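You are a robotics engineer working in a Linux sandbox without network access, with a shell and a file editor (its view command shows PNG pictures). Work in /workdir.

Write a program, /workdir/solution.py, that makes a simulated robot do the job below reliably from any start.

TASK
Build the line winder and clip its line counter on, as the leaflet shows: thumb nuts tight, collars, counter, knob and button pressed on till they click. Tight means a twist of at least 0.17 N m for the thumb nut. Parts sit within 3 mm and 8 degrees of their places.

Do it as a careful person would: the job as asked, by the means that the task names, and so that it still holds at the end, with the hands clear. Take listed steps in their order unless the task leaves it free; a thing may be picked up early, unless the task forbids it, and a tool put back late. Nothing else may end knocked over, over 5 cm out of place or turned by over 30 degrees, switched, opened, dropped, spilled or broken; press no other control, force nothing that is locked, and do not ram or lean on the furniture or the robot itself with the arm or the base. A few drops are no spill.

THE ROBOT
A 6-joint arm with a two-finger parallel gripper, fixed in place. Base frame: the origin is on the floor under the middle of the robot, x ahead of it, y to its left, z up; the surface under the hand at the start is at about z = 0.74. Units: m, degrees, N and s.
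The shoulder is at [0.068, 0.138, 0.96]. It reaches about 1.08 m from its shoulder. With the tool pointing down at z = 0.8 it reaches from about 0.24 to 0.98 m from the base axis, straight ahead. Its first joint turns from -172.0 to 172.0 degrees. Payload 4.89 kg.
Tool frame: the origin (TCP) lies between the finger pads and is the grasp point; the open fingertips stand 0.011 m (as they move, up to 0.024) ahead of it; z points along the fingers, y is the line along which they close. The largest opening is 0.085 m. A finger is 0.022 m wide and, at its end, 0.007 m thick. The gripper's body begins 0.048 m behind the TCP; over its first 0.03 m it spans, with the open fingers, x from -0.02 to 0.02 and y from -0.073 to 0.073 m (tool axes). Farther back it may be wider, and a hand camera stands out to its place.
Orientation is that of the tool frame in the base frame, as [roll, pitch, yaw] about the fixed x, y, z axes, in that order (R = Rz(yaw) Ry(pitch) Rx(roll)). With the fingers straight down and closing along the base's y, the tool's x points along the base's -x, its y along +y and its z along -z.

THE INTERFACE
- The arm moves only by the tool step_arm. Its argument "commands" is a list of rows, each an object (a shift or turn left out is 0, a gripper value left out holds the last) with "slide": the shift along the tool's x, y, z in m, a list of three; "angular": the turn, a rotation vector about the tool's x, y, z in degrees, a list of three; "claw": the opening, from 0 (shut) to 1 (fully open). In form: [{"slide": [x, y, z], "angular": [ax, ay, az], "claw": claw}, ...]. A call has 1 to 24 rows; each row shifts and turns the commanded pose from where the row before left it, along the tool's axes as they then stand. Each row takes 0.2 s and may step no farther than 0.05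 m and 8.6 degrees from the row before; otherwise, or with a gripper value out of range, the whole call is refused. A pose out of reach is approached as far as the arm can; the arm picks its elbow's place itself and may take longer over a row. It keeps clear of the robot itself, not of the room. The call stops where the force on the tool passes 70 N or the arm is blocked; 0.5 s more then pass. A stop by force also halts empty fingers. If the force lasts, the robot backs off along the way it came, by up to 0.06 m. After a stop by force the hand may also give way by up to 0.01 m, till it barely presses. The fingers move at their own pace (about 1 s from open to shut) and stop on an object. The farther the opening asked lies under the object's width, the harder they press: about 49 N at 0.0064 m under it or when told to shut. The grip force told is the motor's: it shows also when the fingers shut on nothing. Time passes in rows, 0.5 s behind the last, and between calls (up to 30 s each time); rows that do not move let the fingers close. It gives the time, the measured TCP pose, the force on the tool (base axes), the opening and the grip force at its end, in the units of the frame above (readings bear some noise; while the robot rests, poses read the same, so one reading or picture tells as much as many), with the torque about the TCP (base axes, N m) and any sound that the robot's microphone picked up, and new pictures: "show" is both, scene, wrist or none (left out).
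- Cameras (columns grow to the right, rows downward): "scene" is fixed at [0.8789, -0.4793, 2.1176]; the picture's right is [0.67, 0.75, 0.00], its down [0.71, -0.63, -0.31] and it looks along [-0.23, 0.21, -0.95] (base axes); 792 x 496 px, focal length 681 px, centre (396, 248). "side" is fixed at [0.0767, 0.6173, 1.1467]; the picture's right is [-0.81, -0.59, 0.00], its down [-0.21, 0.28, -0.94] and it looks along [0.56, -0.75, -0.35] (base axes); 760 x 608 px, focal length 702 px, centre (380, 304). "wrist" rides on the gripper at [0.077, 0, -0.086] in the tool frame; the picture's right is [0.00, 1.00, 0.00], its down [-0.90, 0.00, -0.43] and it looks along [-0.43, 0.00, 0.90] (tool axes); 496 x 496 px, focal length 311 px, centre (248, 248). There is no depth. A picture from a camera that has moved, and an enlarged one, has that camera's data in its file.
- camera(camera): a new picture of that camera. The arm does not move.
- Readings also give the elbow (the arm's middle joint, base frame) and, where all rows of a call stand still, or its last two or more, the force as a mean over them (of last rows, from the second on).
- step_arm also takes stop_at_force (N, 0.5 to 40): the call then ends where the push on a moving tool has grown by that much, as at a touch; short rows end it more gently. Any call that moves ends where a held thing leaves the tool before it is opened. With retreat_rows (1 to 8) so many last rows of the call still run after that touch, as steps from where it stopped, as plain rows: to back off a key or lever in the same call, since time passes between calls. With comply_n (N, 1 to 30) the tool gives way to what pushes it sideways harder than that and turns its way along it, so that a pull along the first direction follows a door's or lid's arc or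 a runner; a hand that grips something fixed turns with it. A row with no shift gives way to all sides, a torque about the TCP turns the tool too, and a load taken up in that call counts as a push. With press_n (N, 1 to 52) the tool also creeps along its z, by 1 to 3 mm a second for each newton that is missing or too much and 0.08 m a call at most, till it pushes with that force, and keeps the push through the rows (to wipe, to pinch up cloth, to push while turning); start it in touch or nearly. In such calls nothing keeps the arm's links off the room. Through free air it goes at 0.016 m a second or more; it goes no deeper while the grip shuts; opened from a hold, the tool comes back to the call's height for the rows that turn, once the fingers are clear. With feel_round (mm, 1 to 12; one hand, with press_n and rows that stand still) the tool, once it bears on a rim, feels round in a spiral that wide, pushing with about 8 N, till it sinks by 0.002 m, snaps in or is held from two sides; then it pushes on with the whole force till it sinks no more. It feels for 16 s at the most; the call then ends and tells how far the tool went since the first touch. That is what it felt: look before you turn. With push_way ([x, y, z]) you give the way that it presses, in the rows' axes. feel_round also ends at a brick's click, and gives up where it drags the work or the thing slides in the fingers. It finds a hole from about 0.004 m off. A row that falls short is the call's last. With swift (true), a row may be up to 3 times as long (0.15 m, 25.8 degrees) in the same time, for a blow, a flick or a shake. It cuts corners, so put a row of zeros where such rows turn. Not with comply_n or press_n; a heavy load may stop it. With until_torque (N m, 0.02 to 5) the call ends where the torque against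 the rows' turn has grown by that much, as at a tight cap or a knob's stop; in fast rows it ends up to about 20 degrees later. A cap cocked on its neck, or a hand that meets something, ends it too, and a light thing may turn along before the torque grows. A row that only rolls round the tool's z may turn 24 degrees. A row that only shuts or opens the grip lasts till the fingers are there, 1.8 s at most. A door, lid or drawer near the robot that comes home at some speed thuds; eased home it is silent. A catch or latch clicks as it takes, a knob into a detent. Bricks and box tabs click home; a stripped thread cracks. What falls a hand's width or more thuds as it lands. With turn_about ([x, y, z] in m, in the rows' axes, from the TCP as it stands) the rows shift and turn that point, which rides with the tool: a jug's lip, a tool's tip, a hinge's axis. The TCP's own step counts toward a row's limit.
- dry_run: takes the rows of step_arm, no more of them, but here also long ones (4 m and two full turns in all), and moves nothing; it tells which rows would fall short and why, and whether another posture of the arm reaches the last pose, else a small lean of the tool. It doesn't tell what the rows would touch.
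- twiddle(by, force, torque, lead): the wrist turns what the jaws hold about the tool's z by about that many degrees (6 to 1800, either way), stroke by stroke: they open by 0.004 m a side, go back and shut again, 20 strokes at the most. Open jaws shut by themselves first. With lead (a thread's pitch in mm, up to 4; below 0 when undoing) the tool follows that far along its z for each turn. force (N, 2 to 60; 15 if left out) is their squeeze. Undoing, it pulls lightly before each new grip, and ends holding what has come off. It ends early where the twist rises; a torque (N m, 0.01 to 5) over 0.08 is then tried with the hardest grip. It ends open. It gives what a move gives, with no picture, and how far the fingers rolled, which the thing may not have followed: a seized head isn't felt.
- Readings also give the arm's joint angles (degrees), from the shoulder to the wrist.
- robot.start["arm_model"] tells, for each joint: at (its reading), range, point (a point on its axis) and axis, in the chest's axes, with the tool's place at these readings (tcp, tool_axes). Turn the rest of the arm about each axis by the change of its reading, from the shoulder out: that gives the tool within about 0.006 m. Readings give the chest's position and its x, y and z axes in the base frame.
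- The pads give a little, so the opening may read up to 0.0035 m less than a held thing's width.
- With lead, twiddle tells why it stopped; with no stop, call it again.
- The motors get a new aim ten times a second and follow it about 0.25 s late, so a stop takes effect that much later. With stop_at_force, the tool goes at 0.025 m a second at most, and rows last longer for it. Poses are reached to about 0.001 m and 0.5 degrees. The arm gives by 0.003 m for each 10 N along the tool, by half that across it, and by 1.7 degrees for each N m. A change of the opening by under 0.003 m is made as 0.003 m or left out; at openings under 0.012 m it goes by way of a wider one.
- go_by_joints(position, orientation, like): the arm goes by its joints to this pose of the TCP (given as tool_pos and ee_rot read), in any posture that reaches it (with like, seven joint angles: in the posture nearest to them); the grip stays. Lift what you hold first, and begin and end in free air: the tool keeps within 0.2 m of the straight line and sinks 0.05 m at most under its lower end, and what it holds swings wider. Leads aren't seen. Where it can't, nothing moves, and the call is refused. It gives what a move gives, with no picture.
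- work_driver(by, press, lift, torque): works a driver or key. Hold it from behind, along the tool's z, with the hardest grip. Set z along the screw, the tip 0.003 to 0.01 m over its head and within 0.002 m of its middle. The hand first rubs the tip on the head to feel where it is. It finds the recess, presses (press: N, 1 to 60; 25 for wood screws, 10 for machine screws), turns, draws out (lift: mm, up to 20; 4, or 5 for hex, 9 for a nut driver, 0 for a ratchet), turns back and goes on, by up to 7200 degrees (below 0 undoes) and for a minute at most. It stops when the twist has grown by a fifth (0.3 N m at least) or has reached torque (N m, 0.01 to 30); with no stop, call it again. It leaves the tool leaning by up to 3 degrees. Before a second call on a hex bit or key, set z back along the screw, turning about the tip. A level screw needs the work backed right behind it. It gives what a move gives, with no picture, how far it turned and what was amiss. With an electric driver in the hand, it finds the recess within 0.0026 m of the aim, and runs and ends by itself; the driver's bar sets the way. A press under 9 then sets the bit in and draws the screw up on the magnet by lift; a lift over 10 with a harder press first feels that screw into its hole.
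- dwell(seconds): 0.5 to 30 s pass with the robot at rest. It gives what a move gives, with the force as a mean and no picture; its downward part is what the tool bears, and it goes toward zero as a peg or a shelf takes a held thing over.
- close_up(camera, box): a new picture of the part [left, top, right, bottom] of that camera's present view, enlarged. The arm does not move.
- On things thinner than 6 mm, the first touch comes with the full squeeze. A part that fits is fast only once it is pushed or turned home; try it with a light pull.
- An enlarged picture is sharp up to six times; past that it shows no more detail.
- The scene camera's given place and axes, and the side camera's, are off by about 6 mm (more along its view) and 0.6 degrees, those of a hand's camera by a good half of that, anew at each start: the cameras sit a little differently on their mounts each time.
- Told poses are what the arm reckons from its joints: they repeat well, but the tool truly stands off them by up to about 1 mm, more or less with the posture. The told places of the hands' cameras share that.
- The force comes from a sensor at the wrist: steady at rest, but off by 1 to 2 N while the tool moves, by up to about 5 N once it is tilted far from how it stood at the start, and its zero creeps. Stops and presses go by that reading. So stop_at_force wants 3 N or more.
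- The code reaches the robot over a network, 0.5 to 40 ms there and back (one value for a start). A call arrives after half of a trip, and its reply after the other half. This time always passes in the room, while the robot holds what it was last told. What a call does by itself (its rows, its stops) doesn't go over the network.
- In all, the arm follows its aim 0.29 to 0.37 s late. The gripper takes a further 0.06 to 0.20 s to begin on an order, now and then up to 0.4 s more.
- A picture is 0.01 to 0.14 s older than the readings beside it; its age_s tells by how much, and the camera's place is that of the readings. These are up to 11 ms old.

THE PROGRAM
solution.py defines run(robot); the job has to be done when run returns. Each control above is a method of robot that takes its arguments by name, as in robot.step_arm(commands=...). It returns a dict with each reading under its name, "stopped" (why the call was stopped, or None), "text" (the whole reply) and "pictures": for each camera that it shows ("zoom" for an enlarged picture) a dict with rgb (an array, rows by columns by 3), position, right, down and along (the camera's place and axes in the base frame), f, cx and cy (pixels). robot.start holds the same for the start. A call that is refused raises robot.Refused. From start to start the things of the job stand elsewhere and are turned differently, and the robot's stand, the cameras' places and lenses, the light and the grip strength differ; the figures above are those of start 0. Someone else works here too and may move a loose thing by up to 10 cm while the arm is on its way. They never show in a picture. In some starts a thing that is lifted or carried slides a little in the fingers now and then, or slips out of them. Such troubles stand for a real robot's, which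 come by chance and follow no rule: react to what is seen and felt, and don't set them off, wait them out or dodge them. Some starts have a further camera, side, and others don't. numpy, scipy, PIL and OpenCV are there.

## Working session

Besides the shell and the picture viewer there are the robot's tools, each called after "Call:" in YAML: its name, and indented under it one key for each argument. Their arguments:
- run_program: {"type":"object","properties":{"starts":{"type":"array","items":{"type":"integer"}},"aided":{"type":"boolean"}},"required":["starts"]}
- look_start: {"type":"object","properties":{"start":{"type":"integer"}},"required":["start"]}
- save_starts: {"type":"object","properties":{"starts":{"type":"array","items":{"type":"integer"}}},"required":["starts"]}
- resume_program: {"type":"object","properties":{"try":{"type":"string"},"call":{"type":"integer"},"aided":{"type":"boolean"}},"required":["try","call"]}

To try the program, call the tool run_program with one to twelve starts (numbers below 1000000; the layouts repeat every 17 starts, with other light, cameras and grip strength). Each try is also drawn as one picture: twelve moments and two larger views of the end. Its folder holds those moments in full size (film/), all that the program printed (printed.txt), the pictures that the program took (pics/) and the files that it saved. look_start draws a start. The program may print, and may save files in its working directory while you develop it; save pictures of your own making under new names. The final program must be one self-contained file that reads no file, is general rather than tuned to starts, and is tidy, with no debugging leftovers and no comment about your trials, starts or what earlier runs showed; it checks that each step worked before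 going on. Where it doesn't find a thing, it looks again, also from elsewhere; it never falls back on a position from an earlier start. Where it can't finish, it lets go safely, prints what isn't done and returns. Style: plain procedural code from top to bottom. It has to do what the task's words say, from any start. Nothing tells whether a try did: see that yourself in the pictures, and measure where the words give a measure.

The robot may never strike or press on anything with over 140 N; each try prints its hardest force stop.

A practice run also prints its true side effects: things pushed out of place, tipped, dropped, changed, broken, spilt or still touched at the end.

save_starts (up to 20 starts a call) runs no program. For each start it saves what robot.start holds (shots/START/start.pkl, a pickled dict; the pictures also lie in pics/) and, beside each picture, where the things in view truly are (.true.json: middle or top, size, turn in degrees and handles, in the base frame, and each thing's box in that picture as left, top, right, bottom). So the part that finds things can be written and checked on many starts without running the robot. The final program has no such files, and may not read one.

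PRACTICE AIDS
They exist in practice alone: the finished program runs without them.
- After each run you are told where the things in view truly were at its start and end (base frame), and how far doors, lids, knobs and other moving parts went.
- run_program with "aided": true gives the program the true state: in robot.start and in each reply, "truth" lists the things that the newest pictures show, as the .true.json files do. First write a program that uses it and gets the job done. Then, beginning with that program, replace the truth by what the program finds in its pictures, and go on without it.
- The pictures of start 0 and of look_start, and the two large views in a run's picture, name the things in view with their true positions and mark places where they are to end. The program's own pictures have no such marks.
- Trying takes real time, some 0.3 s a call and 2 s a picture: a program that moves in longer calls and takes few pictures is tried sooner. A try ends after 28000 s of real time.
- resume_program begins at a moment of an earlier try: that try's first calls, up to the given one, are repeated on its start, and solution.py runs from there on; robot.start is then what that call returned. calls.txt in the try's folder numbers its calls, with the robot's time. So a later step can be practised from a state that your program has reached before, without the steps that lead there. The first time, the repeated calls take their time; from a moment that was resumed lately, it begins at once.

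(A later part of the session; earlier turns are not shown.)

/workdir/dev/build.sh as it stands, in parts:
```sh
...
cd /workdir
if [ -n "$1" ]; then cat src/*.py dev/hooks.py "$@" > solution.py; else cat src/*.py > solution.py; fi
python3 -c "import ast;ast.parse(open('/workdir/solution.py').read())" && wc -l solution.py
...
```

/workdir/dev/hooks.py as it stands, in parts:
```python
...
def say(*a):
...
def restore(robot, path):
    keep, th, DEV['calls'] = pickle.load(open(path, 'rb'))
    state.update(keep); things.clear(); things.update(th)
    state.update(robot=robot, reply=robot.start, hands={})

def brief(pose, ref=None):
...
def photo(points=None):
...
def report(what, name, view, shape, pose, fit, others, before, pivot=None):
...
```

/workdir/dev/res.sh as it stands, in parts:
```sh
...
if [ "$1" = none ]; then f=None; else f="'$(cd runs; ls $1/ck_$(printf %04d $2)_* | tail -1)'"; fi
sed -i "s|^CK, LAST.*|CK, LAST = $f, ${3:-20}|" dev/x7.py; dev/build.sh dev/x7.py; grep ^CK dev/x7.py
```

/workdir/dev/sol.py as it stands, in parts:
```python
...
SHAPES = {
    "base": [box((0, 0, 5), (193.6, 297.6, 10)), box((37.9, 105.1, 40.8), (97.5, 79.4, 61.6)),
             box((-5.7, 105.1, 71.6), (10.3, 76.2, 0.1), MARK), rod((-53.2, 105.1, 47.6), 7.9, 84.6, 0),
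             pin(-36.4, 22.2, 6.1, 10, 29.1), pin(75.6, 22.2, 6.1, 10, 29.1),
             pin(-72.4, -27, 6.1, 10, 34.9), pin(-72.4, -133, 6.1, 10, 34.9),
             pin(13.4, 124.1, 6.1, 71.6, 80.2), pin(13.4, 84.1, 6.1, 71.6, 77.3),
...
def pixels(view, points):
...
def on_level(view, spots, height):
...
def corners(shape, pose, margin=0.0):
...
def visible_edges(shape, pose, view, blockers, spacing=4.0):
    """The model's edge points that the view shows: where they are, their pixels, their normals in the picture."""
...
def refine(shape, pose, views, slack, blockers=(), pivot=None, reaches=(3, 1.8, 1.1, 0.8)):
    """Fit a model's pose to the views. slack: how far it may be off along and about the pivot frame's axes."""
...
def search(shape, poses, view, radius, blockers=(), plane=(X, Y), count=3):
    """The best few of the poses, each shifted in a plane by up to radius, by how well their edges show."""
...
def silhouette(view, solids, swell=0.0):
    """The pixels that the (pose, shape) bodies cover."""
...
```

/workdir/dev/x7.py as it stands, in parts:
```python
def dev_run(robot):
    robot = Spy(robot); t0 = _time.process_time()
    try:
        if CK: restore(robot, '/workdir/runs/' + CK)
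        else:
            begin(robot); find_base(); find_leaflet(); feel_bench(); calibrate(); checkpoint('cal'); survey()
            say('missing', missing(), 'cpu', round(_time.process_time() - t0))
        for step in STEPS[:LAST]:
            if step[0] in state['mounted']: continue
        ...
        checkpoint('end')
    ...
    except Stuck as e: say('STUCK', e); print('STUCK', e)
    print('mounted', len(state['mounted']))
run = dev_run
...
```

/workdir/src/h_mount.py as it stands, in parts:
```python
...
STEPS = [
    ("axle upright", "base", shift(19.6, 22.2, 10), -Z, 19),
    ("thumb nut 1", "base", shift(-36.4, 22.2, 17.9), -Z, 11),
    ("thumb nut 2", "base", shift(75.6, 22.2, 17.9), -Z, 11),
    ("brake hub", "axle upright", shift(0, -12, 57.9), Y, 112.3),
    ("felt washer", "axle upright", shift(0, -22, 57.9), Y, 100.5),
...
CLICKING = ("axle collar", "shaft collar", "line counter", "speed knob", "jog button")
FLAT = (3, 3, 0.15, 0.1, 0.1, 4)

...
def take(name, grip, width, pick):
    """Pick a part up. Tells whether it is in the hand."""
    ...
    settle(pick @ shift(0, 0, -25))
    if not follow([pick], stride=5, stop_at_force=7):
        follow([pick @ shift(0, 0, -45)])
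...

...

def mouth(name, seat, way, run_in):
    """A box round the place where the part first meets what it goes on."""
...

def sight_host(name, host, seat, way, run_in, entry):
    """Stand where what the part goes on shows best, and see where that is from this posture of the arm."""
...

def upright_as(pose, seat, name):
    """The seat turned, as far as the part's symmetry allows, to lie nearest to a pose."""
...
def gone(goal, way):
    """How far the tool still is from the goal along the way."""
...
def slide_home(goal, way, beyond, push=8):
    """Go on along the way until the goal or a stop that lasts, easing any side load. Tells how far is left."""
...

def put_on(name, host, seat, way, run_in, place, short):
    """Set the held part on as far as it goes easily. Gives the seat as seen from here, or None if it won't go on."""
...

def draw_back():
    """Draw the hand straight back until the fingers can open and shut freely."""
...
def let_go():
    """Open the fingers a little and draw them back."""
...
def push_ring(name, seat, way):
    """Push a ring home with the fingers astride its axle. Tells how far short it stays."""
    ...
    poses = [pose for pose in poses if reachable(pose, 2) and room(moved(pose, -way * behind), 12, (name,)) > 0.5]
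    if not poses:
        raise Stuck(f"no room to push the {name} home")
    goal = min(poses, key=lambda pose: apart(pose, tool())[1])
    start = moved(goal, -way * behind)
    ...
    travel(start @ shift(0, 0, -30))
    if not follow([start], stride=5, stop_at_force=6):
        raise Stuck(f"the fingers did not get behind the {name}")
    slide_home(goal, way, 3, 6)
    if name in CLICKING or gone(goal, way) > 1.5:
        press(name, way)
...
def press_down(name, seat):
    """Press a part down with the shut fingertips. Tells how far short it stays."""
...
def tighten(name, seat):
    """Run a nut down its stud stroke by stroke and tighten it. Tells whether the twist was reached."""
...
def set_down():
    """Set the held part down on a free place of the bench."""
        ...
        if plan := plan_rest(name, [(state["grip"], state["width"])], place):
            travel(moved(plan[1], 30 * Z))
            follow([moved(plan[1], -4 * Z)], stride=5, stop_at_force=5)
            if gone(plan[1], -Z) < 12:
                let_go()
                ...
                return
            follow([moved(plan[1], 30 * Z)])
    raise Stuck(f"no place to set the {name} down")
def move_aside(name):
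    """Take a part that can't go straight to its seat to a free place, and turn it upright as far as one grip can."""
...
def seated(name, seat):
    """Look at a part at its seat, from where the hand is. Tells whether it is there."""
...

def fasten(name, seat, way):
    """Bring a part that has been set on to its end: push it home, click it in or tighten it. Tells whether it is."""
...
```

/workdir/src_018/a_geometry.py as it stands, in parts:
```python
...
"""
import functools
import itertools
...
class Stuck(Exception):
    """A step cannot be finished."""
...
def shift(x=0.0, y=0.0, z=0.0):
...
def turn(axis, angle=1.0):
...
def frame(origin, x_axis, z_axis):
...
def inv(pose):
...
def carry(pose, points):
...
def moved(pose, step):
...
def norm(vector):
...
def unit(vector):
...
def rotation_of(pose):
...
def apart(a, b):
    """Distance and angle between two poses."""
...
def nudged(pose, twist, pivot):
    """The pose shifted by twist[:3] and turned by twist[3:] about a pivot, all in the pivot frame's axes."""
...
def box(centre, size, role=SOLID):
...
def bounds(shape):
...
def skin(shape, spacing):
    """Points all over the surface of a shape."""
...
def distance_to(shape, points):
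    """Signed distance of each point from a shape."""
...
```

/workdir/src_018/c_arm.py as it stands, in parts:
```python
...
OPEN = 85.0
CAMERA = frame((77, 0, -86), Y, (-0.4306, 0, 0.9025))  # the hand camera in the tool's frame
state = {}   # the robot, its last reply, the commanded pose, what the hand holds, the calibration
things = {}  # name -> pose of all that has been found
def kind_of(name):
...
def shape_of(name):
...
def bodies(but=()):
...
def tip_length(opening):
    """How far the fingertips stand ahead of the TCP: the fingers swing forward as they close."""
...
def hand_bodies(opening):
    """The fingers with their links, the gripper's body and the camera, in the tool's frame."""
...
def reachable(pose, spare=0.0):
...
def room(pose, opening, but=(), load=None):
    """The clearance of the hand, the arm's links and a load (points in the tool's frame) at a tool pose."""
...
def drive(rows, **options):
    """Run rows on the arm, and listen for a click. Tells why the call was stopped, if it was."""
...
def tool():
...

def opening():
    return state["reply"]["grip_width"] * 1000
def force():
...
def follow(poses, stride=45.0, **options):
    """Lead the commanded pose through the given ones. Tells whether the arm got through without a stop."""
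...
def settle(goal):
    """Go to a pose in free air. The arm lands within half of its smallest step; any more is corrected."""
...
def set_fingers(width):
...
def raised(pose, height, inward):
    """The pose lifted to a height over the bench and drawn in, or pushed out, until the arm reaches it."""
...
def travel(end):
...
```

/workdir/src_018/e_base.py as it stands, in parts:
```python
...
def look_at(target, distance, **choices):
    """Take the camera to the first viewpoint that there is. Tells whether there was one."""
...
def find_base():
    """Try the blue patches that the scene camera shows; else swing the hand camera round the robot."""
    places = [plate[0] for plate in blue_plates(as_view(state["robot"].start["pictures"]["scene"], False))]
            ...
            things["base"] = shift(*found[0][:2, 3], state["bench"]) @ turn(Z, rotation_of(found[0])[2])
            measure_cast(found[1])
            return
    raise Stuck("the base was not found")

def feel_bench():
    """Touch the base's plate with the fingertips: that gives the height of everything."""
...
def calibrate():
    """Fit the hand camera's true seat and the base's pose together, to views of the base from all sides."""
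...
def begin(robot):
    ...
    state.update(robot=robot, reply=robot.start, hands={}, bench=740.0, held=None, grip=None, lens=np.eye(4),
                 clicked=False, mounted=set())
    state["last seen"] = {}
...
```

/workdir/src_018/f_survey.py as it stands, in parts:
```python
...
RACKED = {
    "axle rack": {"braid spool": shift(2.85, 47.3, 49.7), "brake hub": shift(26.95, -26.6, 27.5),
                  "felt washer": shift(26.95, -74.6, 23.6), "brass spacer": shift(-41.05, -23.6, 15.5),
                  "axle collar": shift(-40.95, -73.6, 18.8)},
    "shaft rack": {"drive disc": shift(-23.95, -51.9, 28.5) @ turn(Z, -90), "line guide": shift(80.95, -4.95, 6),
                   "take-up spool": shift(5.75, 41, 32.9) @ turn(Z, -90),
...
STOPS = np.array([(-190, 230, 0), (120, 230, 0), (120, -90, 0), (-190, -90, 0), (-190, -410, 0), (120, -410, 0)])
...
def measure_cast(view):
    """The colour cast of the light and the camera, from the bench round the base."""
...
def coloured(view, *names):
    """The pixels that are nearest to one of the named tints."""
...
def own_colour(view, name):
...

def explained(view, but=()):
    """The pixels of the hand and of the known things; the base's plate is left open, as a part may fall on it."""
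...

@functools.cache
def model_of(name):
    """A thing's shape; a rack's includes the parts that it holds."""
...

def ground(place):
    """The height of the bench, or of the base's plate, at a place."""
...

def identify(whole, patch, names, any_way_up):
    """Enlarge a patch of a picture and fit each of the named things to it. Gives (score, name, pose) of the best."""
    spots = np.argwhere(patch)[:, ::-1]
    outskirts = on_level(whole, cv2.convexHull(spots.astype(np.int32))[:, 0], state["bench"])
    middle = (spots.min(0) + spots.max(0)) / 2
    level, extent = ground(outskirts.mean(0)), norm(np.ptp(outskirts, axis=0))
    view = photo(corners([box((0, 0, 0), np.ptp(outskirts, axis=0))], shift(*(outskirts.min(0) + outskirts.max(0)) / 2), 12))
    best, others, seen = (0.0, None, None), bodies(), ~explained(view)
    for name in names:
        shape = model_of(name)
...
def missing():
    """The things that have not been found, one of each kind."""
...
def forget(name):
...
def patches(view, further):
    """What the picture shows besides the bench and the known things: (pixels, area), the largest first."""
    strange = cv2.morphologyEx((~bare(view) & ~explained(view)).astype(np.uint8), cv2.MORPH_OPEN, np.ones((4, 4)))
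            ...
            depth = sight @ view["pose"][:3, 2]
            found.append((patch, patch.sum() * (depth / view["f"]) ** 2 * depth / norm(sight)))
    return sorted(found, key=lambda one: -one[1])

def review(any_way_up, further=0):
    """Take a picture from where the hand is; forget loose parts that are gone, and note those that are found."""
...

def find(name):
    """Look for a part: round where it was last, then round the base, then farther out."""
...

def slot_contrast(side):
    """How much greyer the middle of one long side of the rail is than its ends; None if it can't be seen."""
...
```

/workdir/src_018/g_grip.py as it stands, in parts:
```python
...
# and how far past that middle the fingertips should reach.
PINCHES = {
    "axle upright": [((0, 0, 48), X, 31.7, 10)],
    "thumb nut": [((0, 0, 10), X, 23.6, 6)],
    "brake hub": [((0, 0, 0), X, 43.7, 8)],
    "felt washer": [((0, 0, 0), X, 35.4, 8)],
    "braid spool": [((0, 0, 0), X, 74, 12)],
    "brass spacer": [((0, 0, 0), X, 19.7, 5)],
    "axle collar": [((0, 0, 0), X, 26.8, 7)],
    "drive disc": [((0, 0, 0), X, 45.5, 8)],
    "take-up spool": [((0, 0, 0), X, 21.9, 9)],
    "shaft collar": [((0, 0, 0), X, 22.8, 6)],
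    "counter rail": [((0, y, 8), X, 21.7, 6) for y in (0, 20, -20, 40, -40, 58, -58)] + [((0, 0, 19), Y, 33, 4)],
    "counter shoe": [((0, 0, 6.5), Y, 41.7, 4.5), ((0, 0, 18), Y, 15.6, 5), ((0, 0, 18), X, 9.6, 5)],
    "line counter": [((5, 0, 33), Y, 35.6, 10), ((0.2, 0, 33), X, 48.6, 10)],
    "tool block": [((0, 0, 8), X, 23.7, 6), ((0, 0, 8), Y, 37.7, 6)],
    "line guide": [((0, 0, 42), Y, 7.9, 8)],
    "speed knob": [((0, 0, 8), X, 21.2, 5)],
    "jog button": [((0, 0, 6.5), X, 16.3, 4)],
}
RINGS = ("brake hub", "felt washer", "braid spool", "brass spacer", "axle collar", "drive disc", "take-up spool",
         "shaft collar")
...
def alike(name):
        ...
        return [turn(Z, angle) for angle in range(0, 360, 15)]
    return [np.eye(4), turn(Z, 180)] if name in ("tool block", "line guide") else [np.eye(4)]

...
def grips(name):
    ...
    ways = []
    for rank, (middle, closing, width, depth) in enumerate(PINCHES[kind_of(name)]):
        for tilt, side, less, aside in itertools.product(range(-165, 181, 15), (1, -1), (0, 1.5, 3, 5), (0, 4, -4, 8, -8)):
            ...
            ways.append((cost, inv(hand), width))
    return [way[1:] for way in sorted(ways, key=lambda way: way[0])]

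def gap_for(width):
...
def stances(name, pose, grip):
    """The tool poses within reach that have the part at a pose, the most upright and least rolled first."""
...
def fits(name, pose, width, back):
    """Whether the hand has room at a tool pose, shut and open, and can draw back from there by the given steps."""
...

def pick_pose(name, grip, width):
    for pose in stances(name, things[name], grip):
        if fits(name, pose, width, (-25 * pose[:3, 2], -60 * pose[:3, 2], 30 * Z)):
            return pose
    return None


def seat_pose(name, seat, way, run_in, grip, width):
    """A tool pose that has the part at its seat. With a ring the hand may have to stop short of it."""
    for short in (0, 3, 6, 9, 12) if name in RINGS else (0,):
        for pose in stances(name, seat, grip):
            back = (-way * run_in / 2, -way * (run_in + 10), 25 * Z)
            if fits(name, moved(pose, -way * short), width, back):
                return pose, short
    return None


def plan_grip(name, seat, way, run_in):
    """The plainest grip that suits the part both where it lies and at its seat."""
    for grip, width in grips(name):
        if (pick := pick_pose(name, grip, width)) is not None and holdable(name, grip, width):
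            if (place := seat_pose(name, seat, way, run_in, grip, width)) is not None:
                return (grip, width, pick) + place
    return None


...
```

View /workdir/m0.png

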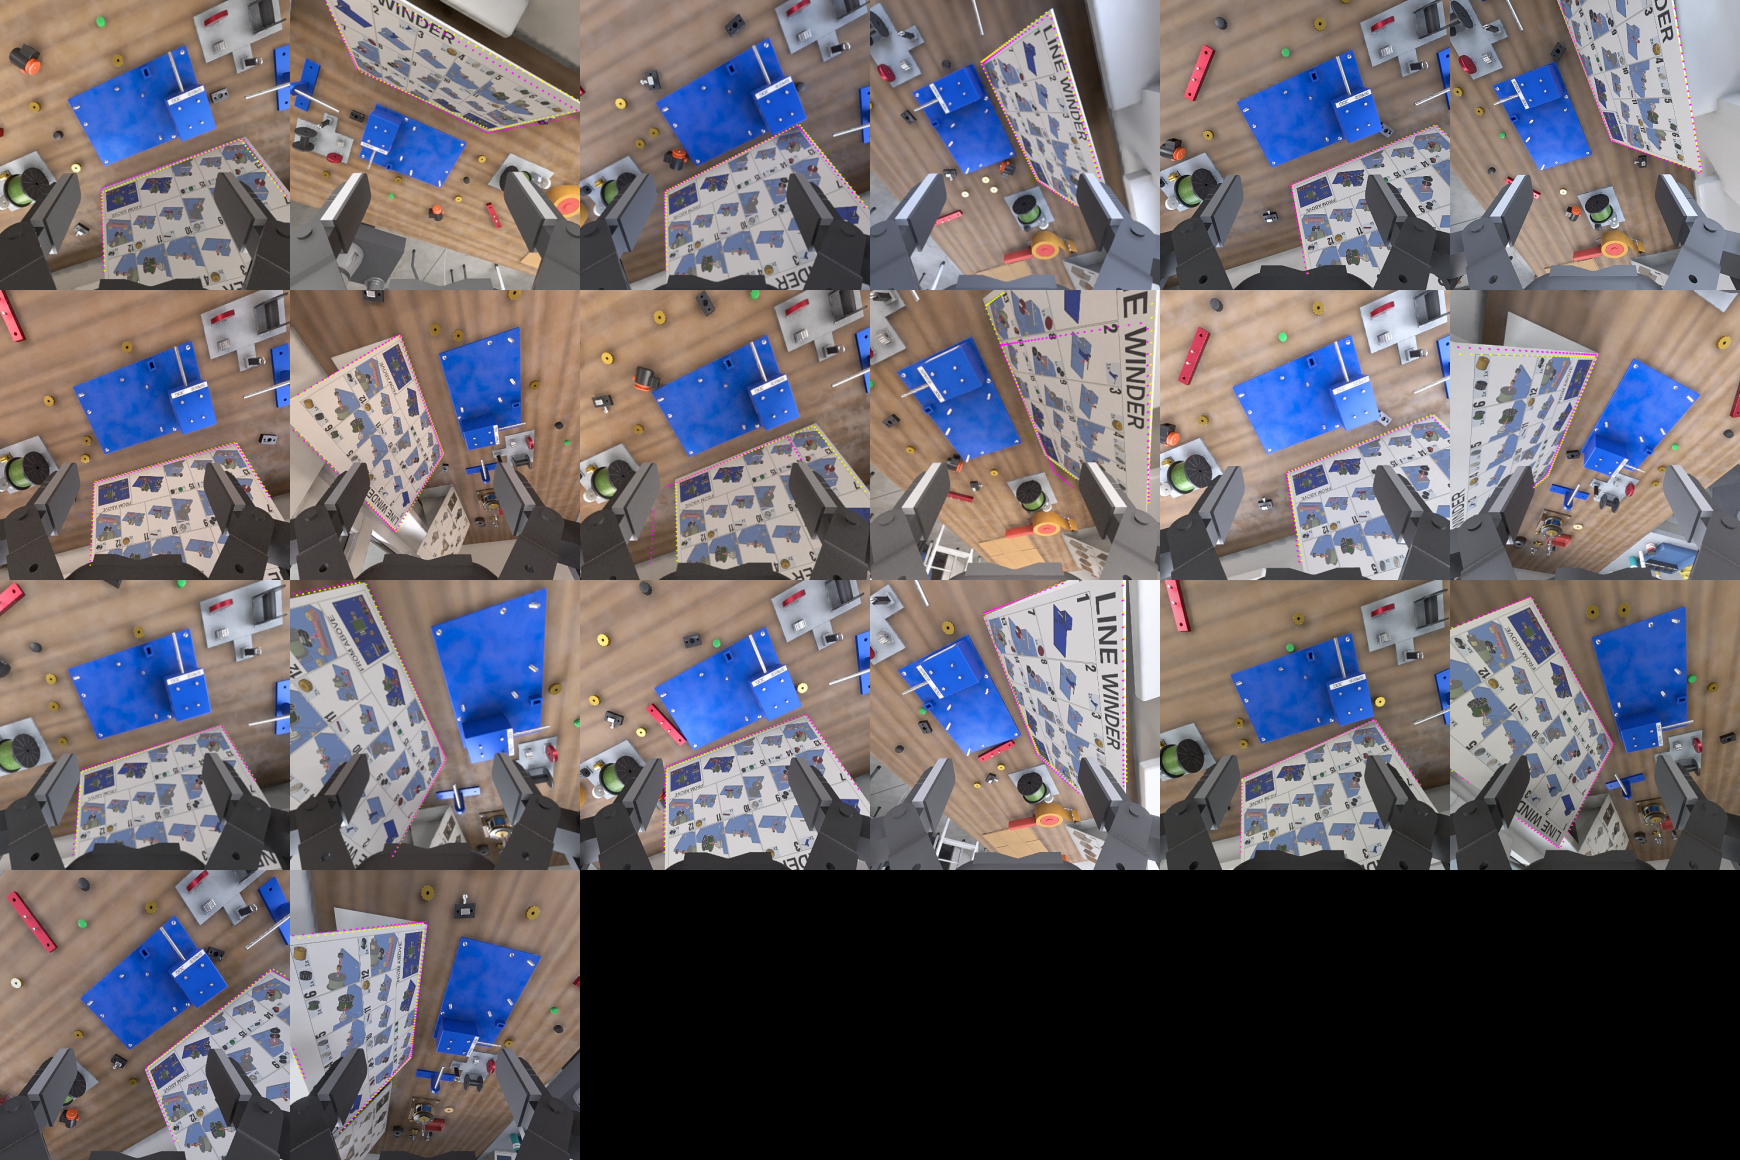

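```bash
cd /workdir && python3 - <<'EOF'
import re
def sub(path, old, new):
    s = open(path).read()
    assert s.count(old) == 1, (path, old[:60], s.count(old))
    open(path, 'w').write(s.replace(old, new))
def cut(path, start, end, new):
    s = open(path).read()
    i = s.index(start); j = s.index(end, i) if end else len(s)
    open(path, 'w').write(s[:i] + new + s[j:])

f = 'src/f_survey.py'
cut(f, 'def explained(', '@functools.cache\ndef model_of', '''def explained(view):
    """The pixels of the hand and of the known things; the base's tops are left open, as a part may fall on them."""
    def on_base(shape, swell=0.0):
        return silhouette(view, [(things["base"], shape)], swell)

    tops = (on_base([box((0, 0, 10), (184, 288, 0.1))]) & ~on_base(SHAPES["base"][1:], 3)
            | on_base([box((43, 105.1, 71.6), (82, 74, 0.1))]) & ~on_base(SHAPES["base"][2:], 1.5))
    return (on_base(SHAPES["base"], 2) & ~tops | silhouette(view, bodies(("base",)), 1.5)
            | silhouette(view, view["hand"], 3))


def fit_leaflet(pose, views):
    return refine(SHAPES["leaflet"], pose, views, (15, 15, 0.1, 0.1, 0.1, 3), bodies(("leaflet",)), reaches=(16, 11, 8, 5))[0]


def find_leaflet(views):
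    """The leaflet leans behind the base, in the hand's way: find the sheet that hides the bench, with bench before it."""
    base, lean = things["base"], turn(Y, 28.6)
    sheet = carry(lean, list(itertools.product([0], range(-200, 201, 25), (15, 60, 110))))
    apron = np.array([(-15, y, 0) for y in range(-200, 201, 25)])
    points, weights = np.vstack([sheet, apron]), np.r_[np.ones(len(sheet)), np.full(len(apron), -3)]
    places = carry(base, list(itertools.product(range(90, 240, 10), range(-260, 300, 15), [0])))
    headings = [turn(Z, rotation_of(base)[2] + yaw) for yaw in range(-24, 25, 3)]
    if look_at(carry(base, (130, -20, 0)), 480, rolls=(163, -163, 135, -135, 90, -90), slants=(25, 40)):
        views = views + [photo()]
    scores = np.zeros((len(headings), len(places)))
    for view in views:
        votes = np.pad(np.where(coloured(view, "wood"), -1, 1) * ~silhouette(view, bodies() + view["hand"], 6), 1)
        for row, heading in zip(scores, headings):
            spots = np.clip(pixels(view, places[:, None] + carry(heading, points)) + 1.5, 0, len(votes) - 1).astype(int)
            row += votes[spots[..., 1], spots[..., 0]] @ weights / np.abs(weights).sum() / len(views)
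    heading, place = np.unravel_index(scores.argmax(), scores.shape)
    if scores.max() > 0.4:
        things["leaflet"] = fit_leaflet(shift(*places[place]) @ headings[heading] @ lean, views)
        report("leaflet", "", views[-1], SHAPES["leaflet"], things["leaflet"], scores.max(), [], base, base)


''')
cut(f, 'def ground(', 'def identify(', '''def footing(view, spot):
    """The height of the top that a pixel shows: the motor's, the base's plate, or else the bench."""
    for _, centre, half, _ in SHAPES["base"][1::-1]:
        level = state["bench"] + centre[2] + half[2]
        if (np.abs(carry(inv(things["base"]), on_level(view, spot, level + 5)) - centre)[:2] < half[:2]).all():
            return level
    return state["bench"]


''')
sub(f, '''    outskirts = on_level(whole, cv2.convexHull(spots.astype(np.int32))[:, 0], state["bench"])
    middle = (spots.min(0) + spots.max(0)) / 2
    level, extent = ground(outskirts.mean(0)), norm(np.ptp(outskirts, axis=0))
''', '''    middle = (spots.min(0) + spots.max(0)) / 2
    level = footing(whole, middle)
    outskirts = on_level(whole, cv2.convexHull(spots.astype(np.int32))[:, 0], level)
    extent = norm(np.ptp(outskirts, axis=0))
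''')
cut(f, 'def review(', 'def find(', '''def note(name, pose):
    """Note where a thing is. A rack brings its parts along, and nothing else can stand where they do."""
    for part, place in RACKED.get(name, {}).items():
        for other in [other for other in things if apart(things[other], pose @ place)[0] < 30 and other != name]:
            del things[other]
        things[part] = pose @ place
    things[name] = pose


def review(any_way_up, further=0):
    """Take a picture from where the hand is, and note the missing things that it shows."""
    view = photo()
    tried, left = np.zeros(view["rgb"].shape[:2], bool), patches(view, further)
    while left:
        patch, area, is_far = left.pop(0)
        names = []
        for name in missing():
            sides = np.sort(np.ptp(bounds(model_of(name)), axis=0))
            if (patch & own_colour(view, name)).sum() > 0.25 * patch.sum() and 0.25 * sides[0] < area / sides[1] < 2.2 * sides[2]:
                names.append(name)
        if names and (patch & tried).sum() < 0.8 * patch.sum():
            score, name, pose = identify(view, patch, names, any_way_up)
            if score > (0.48 if is_far or name in RACKED else 0.33):
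                note(name, pose)
                left = patches(view, further)
            else:
                tried |= patch
    return view


def survey():
    """Look all round the base, and note the parts that lie there."""
    views = [review(False) for stop in STOPS if look_at(carry(things["base"], stop), 480, slants=(5, 20, 35))]
    if "leaflet" in things:
        things["leaflet"] = fit_leaflet(things["leaflet"], views)
        say("leaflet", brief(things["leaflet"], things["base"]))


''')
sub(f, '(pixels, area), the largest first', '(pixels, area, lies far out), the largest first')
sub(f, 'patch.sum() * (depth / view["f"]) ** 2 * depth / norm(sight)))', 'patch.sum() * (depth / view["f"]) ** 2 * depth / norm(sight), beyond > 220))')
cut(f, 'def slot_contrast', None, '')

e = 'src/e_base.py'
sub(e, '''            measure_cast(found[1])
            return
''', '''            measure_cast(found[1])
            return found[1]
''')
sub(e, 'else swing the hand camera round the robot."""', 'else swing the hand camera round. Gives a picture of it."""')
sub(e, 'clicked=False, mounted=set())', 'clicked=False, balked=[], mounted=[])')

g = 'src/g_grip.py'
cut(g, 'PINCHES = {', 'RINGS = ', '''PINCHES = {
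    "axle upright": [((0, 0, 48), X, 31.7, 14)],
    "thumb nut": [((0, 0, 10), X, 23.6, 7.5)],
    "brake hub": [((0, 0, 0), X, 43.7, 13)],
    "felt washer": [((0, 0, 0), X, 35.4, 11)],
    "braid spool": [((0, y, 0), X, 74, 14) for y in (0, 14, -14)],
    "brass spacer": [((0, 0, 0), X, 19.7, 5)],
    "axle collar": [((0, 0, 0), X, 26.8, 8)],
    "drive disc": [((0, 0, 0), X, 45.5, 13)],
    "take-up spool": [((0, 0, 0), X, 21.9, 13), ((0, 25, 0), X, 55.2, 8)],
    "shaft collar": [((0, 0, 0), X, 22.8, 6)],
    "counter rail": [((0, y, 8), X, 21.7, 6) for y in (0, 20, -20, 40, -40, 58, -58)] + [((0, 0, 19), Y, 33, 4)],
    "counter shoe": [((0, 0, 6.5), Y, 41.7, 4.5), ((0, 0, 18), Y, 15.6, 5), ((0, 0, 18), X, 9.6, 5)],
    "line counter": [((5, 0, 33), Y, 35.6, 12), ((0.2, 0, 33), X, 48.6, 12)],
    "tool block": [((0, 0, 8), X, 23.7, 6), ((0, 0, 8), Y, 37.7, 6)],
    "line guide": [((0, 0, 34), Y, 7.9, 11), ((0, 0, 34), X, 13.8, 8)],
    "speed knob": [((0, 0, 8), X, 21.2, 5.5)],
    "jog button": [((0, 0, 6.5), X, 16.3, 4.5)],
}
''')
sub(g, 'if name in ("tool block", "line guide") else', 'if name in ("counter rail", "tool block", "line guide") else')
cut(g, '    for rank, (middle, closing, width, depth)', '    return [way[1:]', '''    for rank, (middle, closing, width, deepest) in enumerate(PINCHES[kind_of(name)]):
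        depths = [deepest] + [depth for depth in (10, 7, 4.5, 3, 1.5) if depth < deepest]
        for tilt, side, depth, aside in itertools.product(range(-165, 181, 15), (1, -1), depths, (0, 4, -4, 7, -7, 9.5, -9.5)):
            pointing = carry(turn(closing, tilt), -Z)
            if name in RINGS and (side < 0 or abs(tilt) > 90):
                continue
            hand = frame(middle, np.cross(side * closing, pointing), pointing) @ shift(aside, 0, depth - tip_length(width))
            cost = 20 * rank + abs(tilt) / 2 + 40 / depth + aside ** 2 / 6
            ways.append((cost, inv(hand), width))
''')
cut(g, 'def pick_pose', 'def plan_grip', '''def pick_pose(name, grip, width):
    """A tool pose that has a grip on a part where it lies, other than those at which the hand was balked."""
    for pose in stances(name, things[name], grip):
        if (all(apart(pose, other)[0] > 2.5 or apart(pose, other)[1] > 10 for other in state["balked"])
                and fits(name, pose, width, (-25 * pose[:3, 2], -60 * pose[:3, 2], 30 * Z))):
            return pose
    return None


def shorts(name):
    """How far before the seat the hand may stop: a ring can be pushed the rest of the way."""
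    return (0, 3, 6, 9, 12, 15, 20) if name in RINGS else (0,)


def seat_pose(name, seat, way, run_in, grip, width):
    """A tool pose that has the part at its seat."""
    for short in shorts(name):
        for pose in stances(name, seat, grip):
            back = (-way * run_in / 2, -way * (run_in + 10), 25 * Z)
            if short < run_in - 6 and fits(name, moved(pose, -way * short), width, back):
                return pose
    return None


''')
sub(g, 'return (grip, width, pick) + place', 'return grip, width, pick, place')
sub('src/c_arm.py', 'def opening():', 'def opening():') 
EOF
cat > /tmp/edit_h.py <<'EOF'
def sub(path, old, new):
    s = open(path).read()
    assert s.count(old) == 1, (path, old[:60], s.count(old))
    open(path, 'w').write(s.replace(old, new))
def cut(path, start, end, new):
    s = open(path).read()
    i = s.index(start); j = s.index(end, i) if end else len(s)
    open(path, 'w').write(s[:i] + new + s[j:])
EOF
cp /tmp/edit_h.py dev/ed.py
cd /workdir && python3 - <<'EOF'
import sys; sys.path.insert(0,'dev')
from ed import *
h = 'src/h_mount.py'
cut(h, '    if not follow([pick], stride=5, stop_at_force=7):', 'def mouth(', '''    if follow([pick], stride=5, stop_at_force=7):
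        set_fingers(width - 3 if name == SOFT else 0)
        if name == SOFT:
            drive([{}] * 6)
        say("gripped", name, opening(), width, force(), state["reply"]["grasp_force"])
        if -4 < opening() - width < 3 and state["reply"]["grasp_force"] > 2:
            state.update(held=name, width=opening(), grip=inv(tool()) @ pick @ grip)
            state["grip"][1, 3] = grip[1, 3]
            follow([moved(pick, 35 * Z)], stride=12)
            return True
        set_fingers(gap_for(width))
    state["balked"].append(pick)
    follow([pick @ shift(0, 0, -45)])
    return False


def look_in_hand():
    """See how the part sits between the fingers: as gripped, or slid down the pads and swung. Tells if it was made out."""
    name, hand = state["held"], tool()
    squash = hand @ np.diag([1, opening() / 35.4 if name == SOFT else 1, 1, 1]) @ inv(hand)
    shape, pose = shape_of(name), squash @ hand @ state["grip"]
    down = unit(hand[2, 1] * hand[:3, 1] - Z)
    view = photo(np.vstack([corners(shape, moved(pose, slid * down), 5) for slid in (0, 8)]))
    pads = carry(hand, (0, 0, tip_length(opening()) - 8))
    pivot = frame(pads, np.cross(hand[:3, 1], down), down)
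    found, fit = refine(shape, pose, [view], (0.8, 0.3, 0.2, 0.2, 0.8, 0.3), (), pivot)
    report("in hand", name, view, shape, found, fit, [], pose, pivot)
    best = fit + (0.1 if norm(carry(found @ inv(pose), pads) - pads) < 1.8 else -0.1), found
    guesses = [moved(nudged(pose, (0, 0, 0, 0, angle, 0), pivot), 7 * down) for angle in range(-36, 37, 3)]
    for guess in search(shape, guesses, view, 8, plane=(down, 0 * down)):
        swing = apart(guess, pose)[1]
        other, fit = refine(shape, guess, [view], (0.15 + swing / 15, 0.3, 2, 0.5, 3, 0.3), (), pivot)
        best = max(best, (fit - swing / 300, other), key=lambda one: one[0])
    if best[1] is not found:
        report("slid", name, view, shape, best[1], best[0], [], pose, pivot)
    if best[0] > 0.55:
        state["grip"] = inv(squash @ hand) @ best[1]
    return best[0] > 0.55


''')
sub(h, 'FLAT = (3, 3', 'SOFT = "felt washer"  # goes oval in a firm grip, and springs back slowly from the first touch\nFLAT = (3, 3')
cut(h, 'def sight_host', 'def upright_as', '''def vantage(name, host, region, way, entry):
    """The tool pose near the entry from which the camera sees the most of a region of the host, past the held part."""
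    others, load = bodies((name, host)), carry(state["grip"], skin(shape_of(name), 6))
    best = -1, moved(entry, 20 * Z)
    for aside, up, back in itertools.product((0, -15, -30, -45, 30), (12, 25, 45), (0, 12) if name in RINGS else (0,)):
        pose = moved(entry, aside * unit(entry[:3, 0] * (1, 1, 0)) + up * Z - back * way)
        if reachable(pose) and min(room(pose, opening(), (name,), load), room(moved(pose, -8 * Z), opening(), (name,), load)) > 3:
            view = dict(state["wrist"], pose=pose @ CAMERA,
                        hand=[(pose @ part, body) for part, body in hand_bodies(opening())[:-1]])
            points = visible_edges(shape_of(host), things[host], view, others + [(pose @ state["grip"], shape_of(name))], 1.5)[0]
            shown = (distance_to(region[0], carry(inv(region[1]), points)) < 2).sum()
            best = max(best, (shown * (1 - (abs(aside) + up + back) / 300), pose), key=lambda one: one[0])
    return best[1]


def sight_host(name, host, region):
    """How far the host is off its noted pose, as seen from this posture of the arm."""
    view = photo(corners(*region, 10))
    others = bodies((name, host)) + [(tool() @ state["grip"], shape_of(name))]
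    pivot = frame(region[1][:3, 3], things[host][:3, 0], things[host][:3, 2])
    found, fit = refine(shape_of(host), things[host], [view], (0.8, 0.8, 0.3, 0.05, 0.05, 0.25), others, pivot)
    report("host", name, view, shape_of(host), found, fit, others, things[host], pivot)
    return found @ inv(things[host])


''')
cut(h, 'def put_on', 'def draw_back', '''def put_on(name, host, seat, way, run_in, place):
    """Set the held part on as far as it goes easily. Gives the seat as seen from here, or None if it won't go on."""
    region = mouth(name, seat, way, run_in)
    for tries in (((0, 0), (1, 0), (-1, 0), (0, 1), (0, -1)), ((0, 0), (1, 1), (-1, -1), (1, -1), (-1, 1), (2, 0), (-2, 0))):
        travel(vantage(name, host, region, way, moved(place, -way * (run_in + 4))))
        if not look_in_hand():
            return None
        seen = sight_host(name, host, region) @ seat
        place = upright_as(tool() @ state["grip"], seen, name) @ inv(state["grip"])
        clear = [short for short in shorts(name) if room(moved(place, -way * short), gap_for(state["width"]), (name,)) > 0]
        if not clear or not reachable(place, -3):
            return None
        short = clear[0] and min(clear[0] + 3, run_in - 6)
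        across, entry = unit(place[:3, 1] - way * (place[:3, 1] @ way)), moved(place, -way * (run_in + 3))
        follow([moved(entry, Z * max(0, tool()[2, 3] - entry[2, 3]))], stride=25)
        if not follow([entry], stride=5, stop_at_force=6):
            say("early touch", gone(entry, -Z))
            follow([moved(state["aim"], 12 * Z)])
            continue
        for a, b in tries:
            aimed = moved(place, a * np.cross(across, way) + b * across)
            entry = moved(aimed, -way * (run_in + 3))
            settle(entry)
            follow([moved(aimed, -way * (run_in - 4))], stride=4, stop_at_force=8)
            say("try", a, b, "in", run_in - gone(place, way), brief(tool(), place), force())
            if gone(place, way) < run_in - 2.3:
                slide_home(moved(aimed, -way * short), way, 0 if short else 1)
                return seen
            follow([entry])
    return None


''')
sub(h, '''    if not poses:
        raise Stuck(f"no room to push the {name} home")
''', '''    if not poses:
        raise Stuck(f"no room to push the {name} home")
''')
sub(h, '''    if not follow([start], stride=5, stop_at_force=6):
        raise Stuck(f"the fingers did not get behind the {name}")
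''', '''    if not follow([start], stride=5, stop_at_force=6):
        draw_back()
        return behind + 4
''')
sub(h, 'if gone(plan[1], -Z) < 12:', 'if gone(plan[1], -Z) < 20:')
sub(h, 'travel(moved(plan[1], 30 * Z))', 'travel(moved(plan[1], 35 * Z))')
sub(h, 'follow([moved(plan[1], 30 * Z)])', 'follow([moved(plan[1], 35 * Z)])')
cut(h, 'def fasten', None, '''def hangs_on(name, seat, way, run_in):
    """Look whether a part is on its way to its seat, near where it was last, and note how far it has got."""
    left = float(np.clip((seat - things[name])[:3, 3] @ way, 0, run_in))
    shape, pose, others = shape_of(name), moved(upright_as(things[name], seat, name), -way * left), bodies((name,))
    if apart(pose, things[name])[0] > 25:
        return False
    set_fingers(OPEN)
    view = photo(corners(shape, pose, 16))
    pivot = frame(pose[:3, 3], unit(np.cross(way, X + Y + Z)), way)
    for guess in search(shape, [pose], view, min(run_in, 20), others, plane=(way, 0 * way)):
        found, fit = refine(shape, guess, [view], (0.5, 0.5, 2, 2, 2, 0.5), others, pivot)
        report("hangs", name, view, shape, found, fit, others, pose)
        further = (found - pose)[:3, 3] @ way
        if fit > 0.55 and -3 < left - further < run_in - 1 and apart(found, moved(pose, way * further))[0] < 2.5:
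            things[name] = moved(pose, way * further)
            return True
    return False


def fasten(name, seat, way):
    """Bring a part that has been set on to its end: push it home, click it in or tighten it. Tells whether it is."""
    left = (seat - things[name])[:3, 3] @ way
    if kind_of(name) == "thumb nut":
        return tighten(name, seat)
    for _ in range(2):
        if left >= 1.5 or name in CLICKING and not state["clicked"]:
            left = push_ring(name, seat, way) if name in RINGS else press_down(name, seat)
            things[name] = moved(upright_as(things[name], seat, name), -way * left)
            say("pushed", name, left, state["clicked"])
    return left < 2.2 and (state["clicked"] or name not in CLICKING)


def bring(name, host, seat, way, run_in):
    """Try once to set a part on. Gives its seat, as seen from there, if it is on."""
    if name not in things:
        find(name)
    lay, plan = things[name], plan_grip(name, seat, way, run_in)
    try:
        if plan is None:
            move_aside(name)
        elif take(name, *plan[:3]):
            state["clicked"] = False
            if (seen := put_on(name, host, seat, way, run_in, plan[3])) is not None:
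                let_go()
                return seen
            set_down()
    except Lost:
        say("LOST", name, state["reply"]["text"][:200].replace("\\n", " "))
        let_go()
        if norm((things[name] - lay)[:2, 3]) < 25:
            things[name] = lay
        elif hangs_on(name, seat, way, run_in):
            return seat
        else:
            forget(name)
    return None


def mount(name, host, seat, way, run_in):
    """Do one step of the leaflet."""
    seat, way = things[host] @ seat, things[host][:3, :3] @ way
    state["balked"], seen = [], None
    for _ in range(14):
        if seen is None:
            seen = bring(name, host, seat, way, run_in)
        elif fasten(name, seen, way) and seated(name, seen):
            things[name] = seen
            state["mounted"].append(name)
            return
        elif not hangs_on(name, seen, way, run_in):
            forget(name)
            seen = None
    raise Stuck(f"the {name} would not go on")


def stand_clear():
    """Set down what the hand may still hold, and take the hand up and away from the work."""
    with contextlib.suppress(Stuck, Lost):
        if state["held"]:
            set_down()
    if state["held"]:
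        let_go()
    with contextlib.suppress(Stuck):
        travel(raised(state["aim"], 250, 90))


def run(robot):
    begin(robot)
    try:
        find_leaflet([find_base()])
        feel_bench()
        calibrate()
        survey()
        for step in STEPS:
            mount(*step)
        print("The line winder is built.")
    except (Stuck, robot.Refused) as trouble:
        print(f"Stopped: {trouble}. Not done:", ", ".join(step[0] for step in STEPS if step[0] not in state["mounted"]))
    stand_clear()


''')
sub('src/a_geometry.py', 'import functools', 'import contextlib\nimport functools')
sub('dev/x7.py', 'find_base(); find_leaflet();', 'find_leaflet([find_base()]);')
sub('dev/x7.py', "    print('mounted'", "    stand_clear()\n    print('mounted'")
sub('dev/hooks.py', "state.update(robot=robot, reply=robot.start, hands={})", "state.update(robot=robot, reply=robot.start, hands={}, mounted=list(state['mounted']), balked=[])")
EOF
dev/res.sh none; cat dev/lay.py dev/o10.py
```

```text
1737 solution.py
CK, LAST = None, 20
import sys; sys.path.insert(0,'/workdir/dev')
from o3 import *
import sol, json
sol.say=lambda *a: None
class R: pass
def layout(k, seed=0):
    R.start=pickle.load(open(f'/workdir/shots/{k}/start.pkl','rb')); begin(R)
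    T=json.load(open(f'/workdir/shots/{k}/pics/000_scene.true.json'))['things']
    def P(t,dy=0): return shift(*np.array(t['centre'][:2])*1000,740)@turn(Z,t['yaw']+dy)
    g={t['name']:t for t in T}
    ar=P(g['braid spool'])@shift(-2.85,-47.3,0); base=ar@shift(-55.2,389.9,0)
    things['base']=base; things['axle rack']=ar; things['shaft rack']=base@shift(-92,267,0)
    for r in RACKED: things.update({p:things[r]@q for p,q in RACKED[r].items()})
    things['leaflet']=base@shift(150,0,0)@turn(Y,28.6)
    things['axle upright']=P(g['axle upright'],-90)@shift(0,50.3,0)
    things['counter rail']=P(g['counter rail'],90); things['tool block']=P(g['tool block'],90)
    things['counter shoe']=P(g['counter shoe'],90)@shift(7.4,0,0)
    c=g['clip-on line counter']; rests=resting('line counter')
    things['line counter']=P(c,90)@rests[0 if c['centre'][2]>.764 else 1+(k+seed)%2][0]
    for n,t in enumerate([t for t in T if t['name']=='thumb nut']): things[f'thumb nut {n+1}']=P(t)
    rng=np.random.default_rng(k+100*seed)
    for n in ('thumb nut 1','thumb nut 2','thumb nut 3','thumb nut 4','speed knob','jog button'):
        while n not in things:
            p=base@shift(rng.uniform(-300,140),rng.uniform(-300,300),0)
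            if clearance(carry(p,skin(shape_of(n),5))+[0,0,30],far=60)>0 and min(distance_to(s,carry(inv(q),[p[:3,3]+[0,0,5]]))[0] for q,s in bodies())>18: things[n]=p
    return T
if __name__=='__main__':
  for k in range(17):
    layout(k); b=things['base']; out=[]
    for tgt,d,kw in [((130,-20,0),480,dict(rolls=(163, -163, 135, -135, 90, -90), slants=(25, 40)))]+[(s,480,dict(slants=(5,20,35))) for s in STOPS]:
        p=next(viewpoints(carry(b,tgt),d,**kw),None)
        out.append('none' if p is None else f"{norm((p@CAMERA)[:3,3]-carry(b,tgt)):.0f}/{angle_between((p@CAMERA)[:3,3]-carry(b,tgt),Z):.0f}/{posture(p)[1]:.0f}")
    print(k,np.round(b[:2,3]),out)
from lay import *
import time
for k in map(int,sys.argv[2:]):
    layout(k,int(sys.argv[1])); things['leaflet']=things['base']@shift(150,50,0)@turn(Y,28.6); out=[]; t0=time.time()
    for name,host,seat,way,run_in in STEPS:
        seat, way = things[host] @ seat, things[host][:3, :3] @ way
        t=time.time(); plan=plan_grip(name,seat,way,run_in)
        if plan is None:
            for lean in (0,10,-10,20,-20):
                holds=holds_for(name,lean); r=plan_rest(name,holds,free_places()[0])
                if r: break
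            out.append(f"{name}: ASIDE lean{lean} {len(holds)} "+('FAIL' if not r else f"tilt{tilt_of(name,r[1]@r[0][0]):.0f}")+f" at{np.round(carry(inv(things['base']),things[name][:3,3]))[:2]}")
            if r: things[name]=r[1]@r[0][0]; out.append(str(plan_grip(name,seat,way,run_in) is not None))
        else:
            g,w,pick,place,short=plan
            a,b=angle_between(pick[:3,2],-Z),angle_between(place[:3,2],-Z)
            if max(a,b)>1 or abs(w-PINCHES[kind_of(name)][0][2])>.1: out.append(f"{name} {a:.0f}/{b:.0f} w{w}")
        if time.time()-t>3: out.append(f'({name} {time.time()-t:.0f}s)')
        things[name]=seat
    print(k,f'{time.time()-t0:.0f}s','; '.join(out),flush=True)
```

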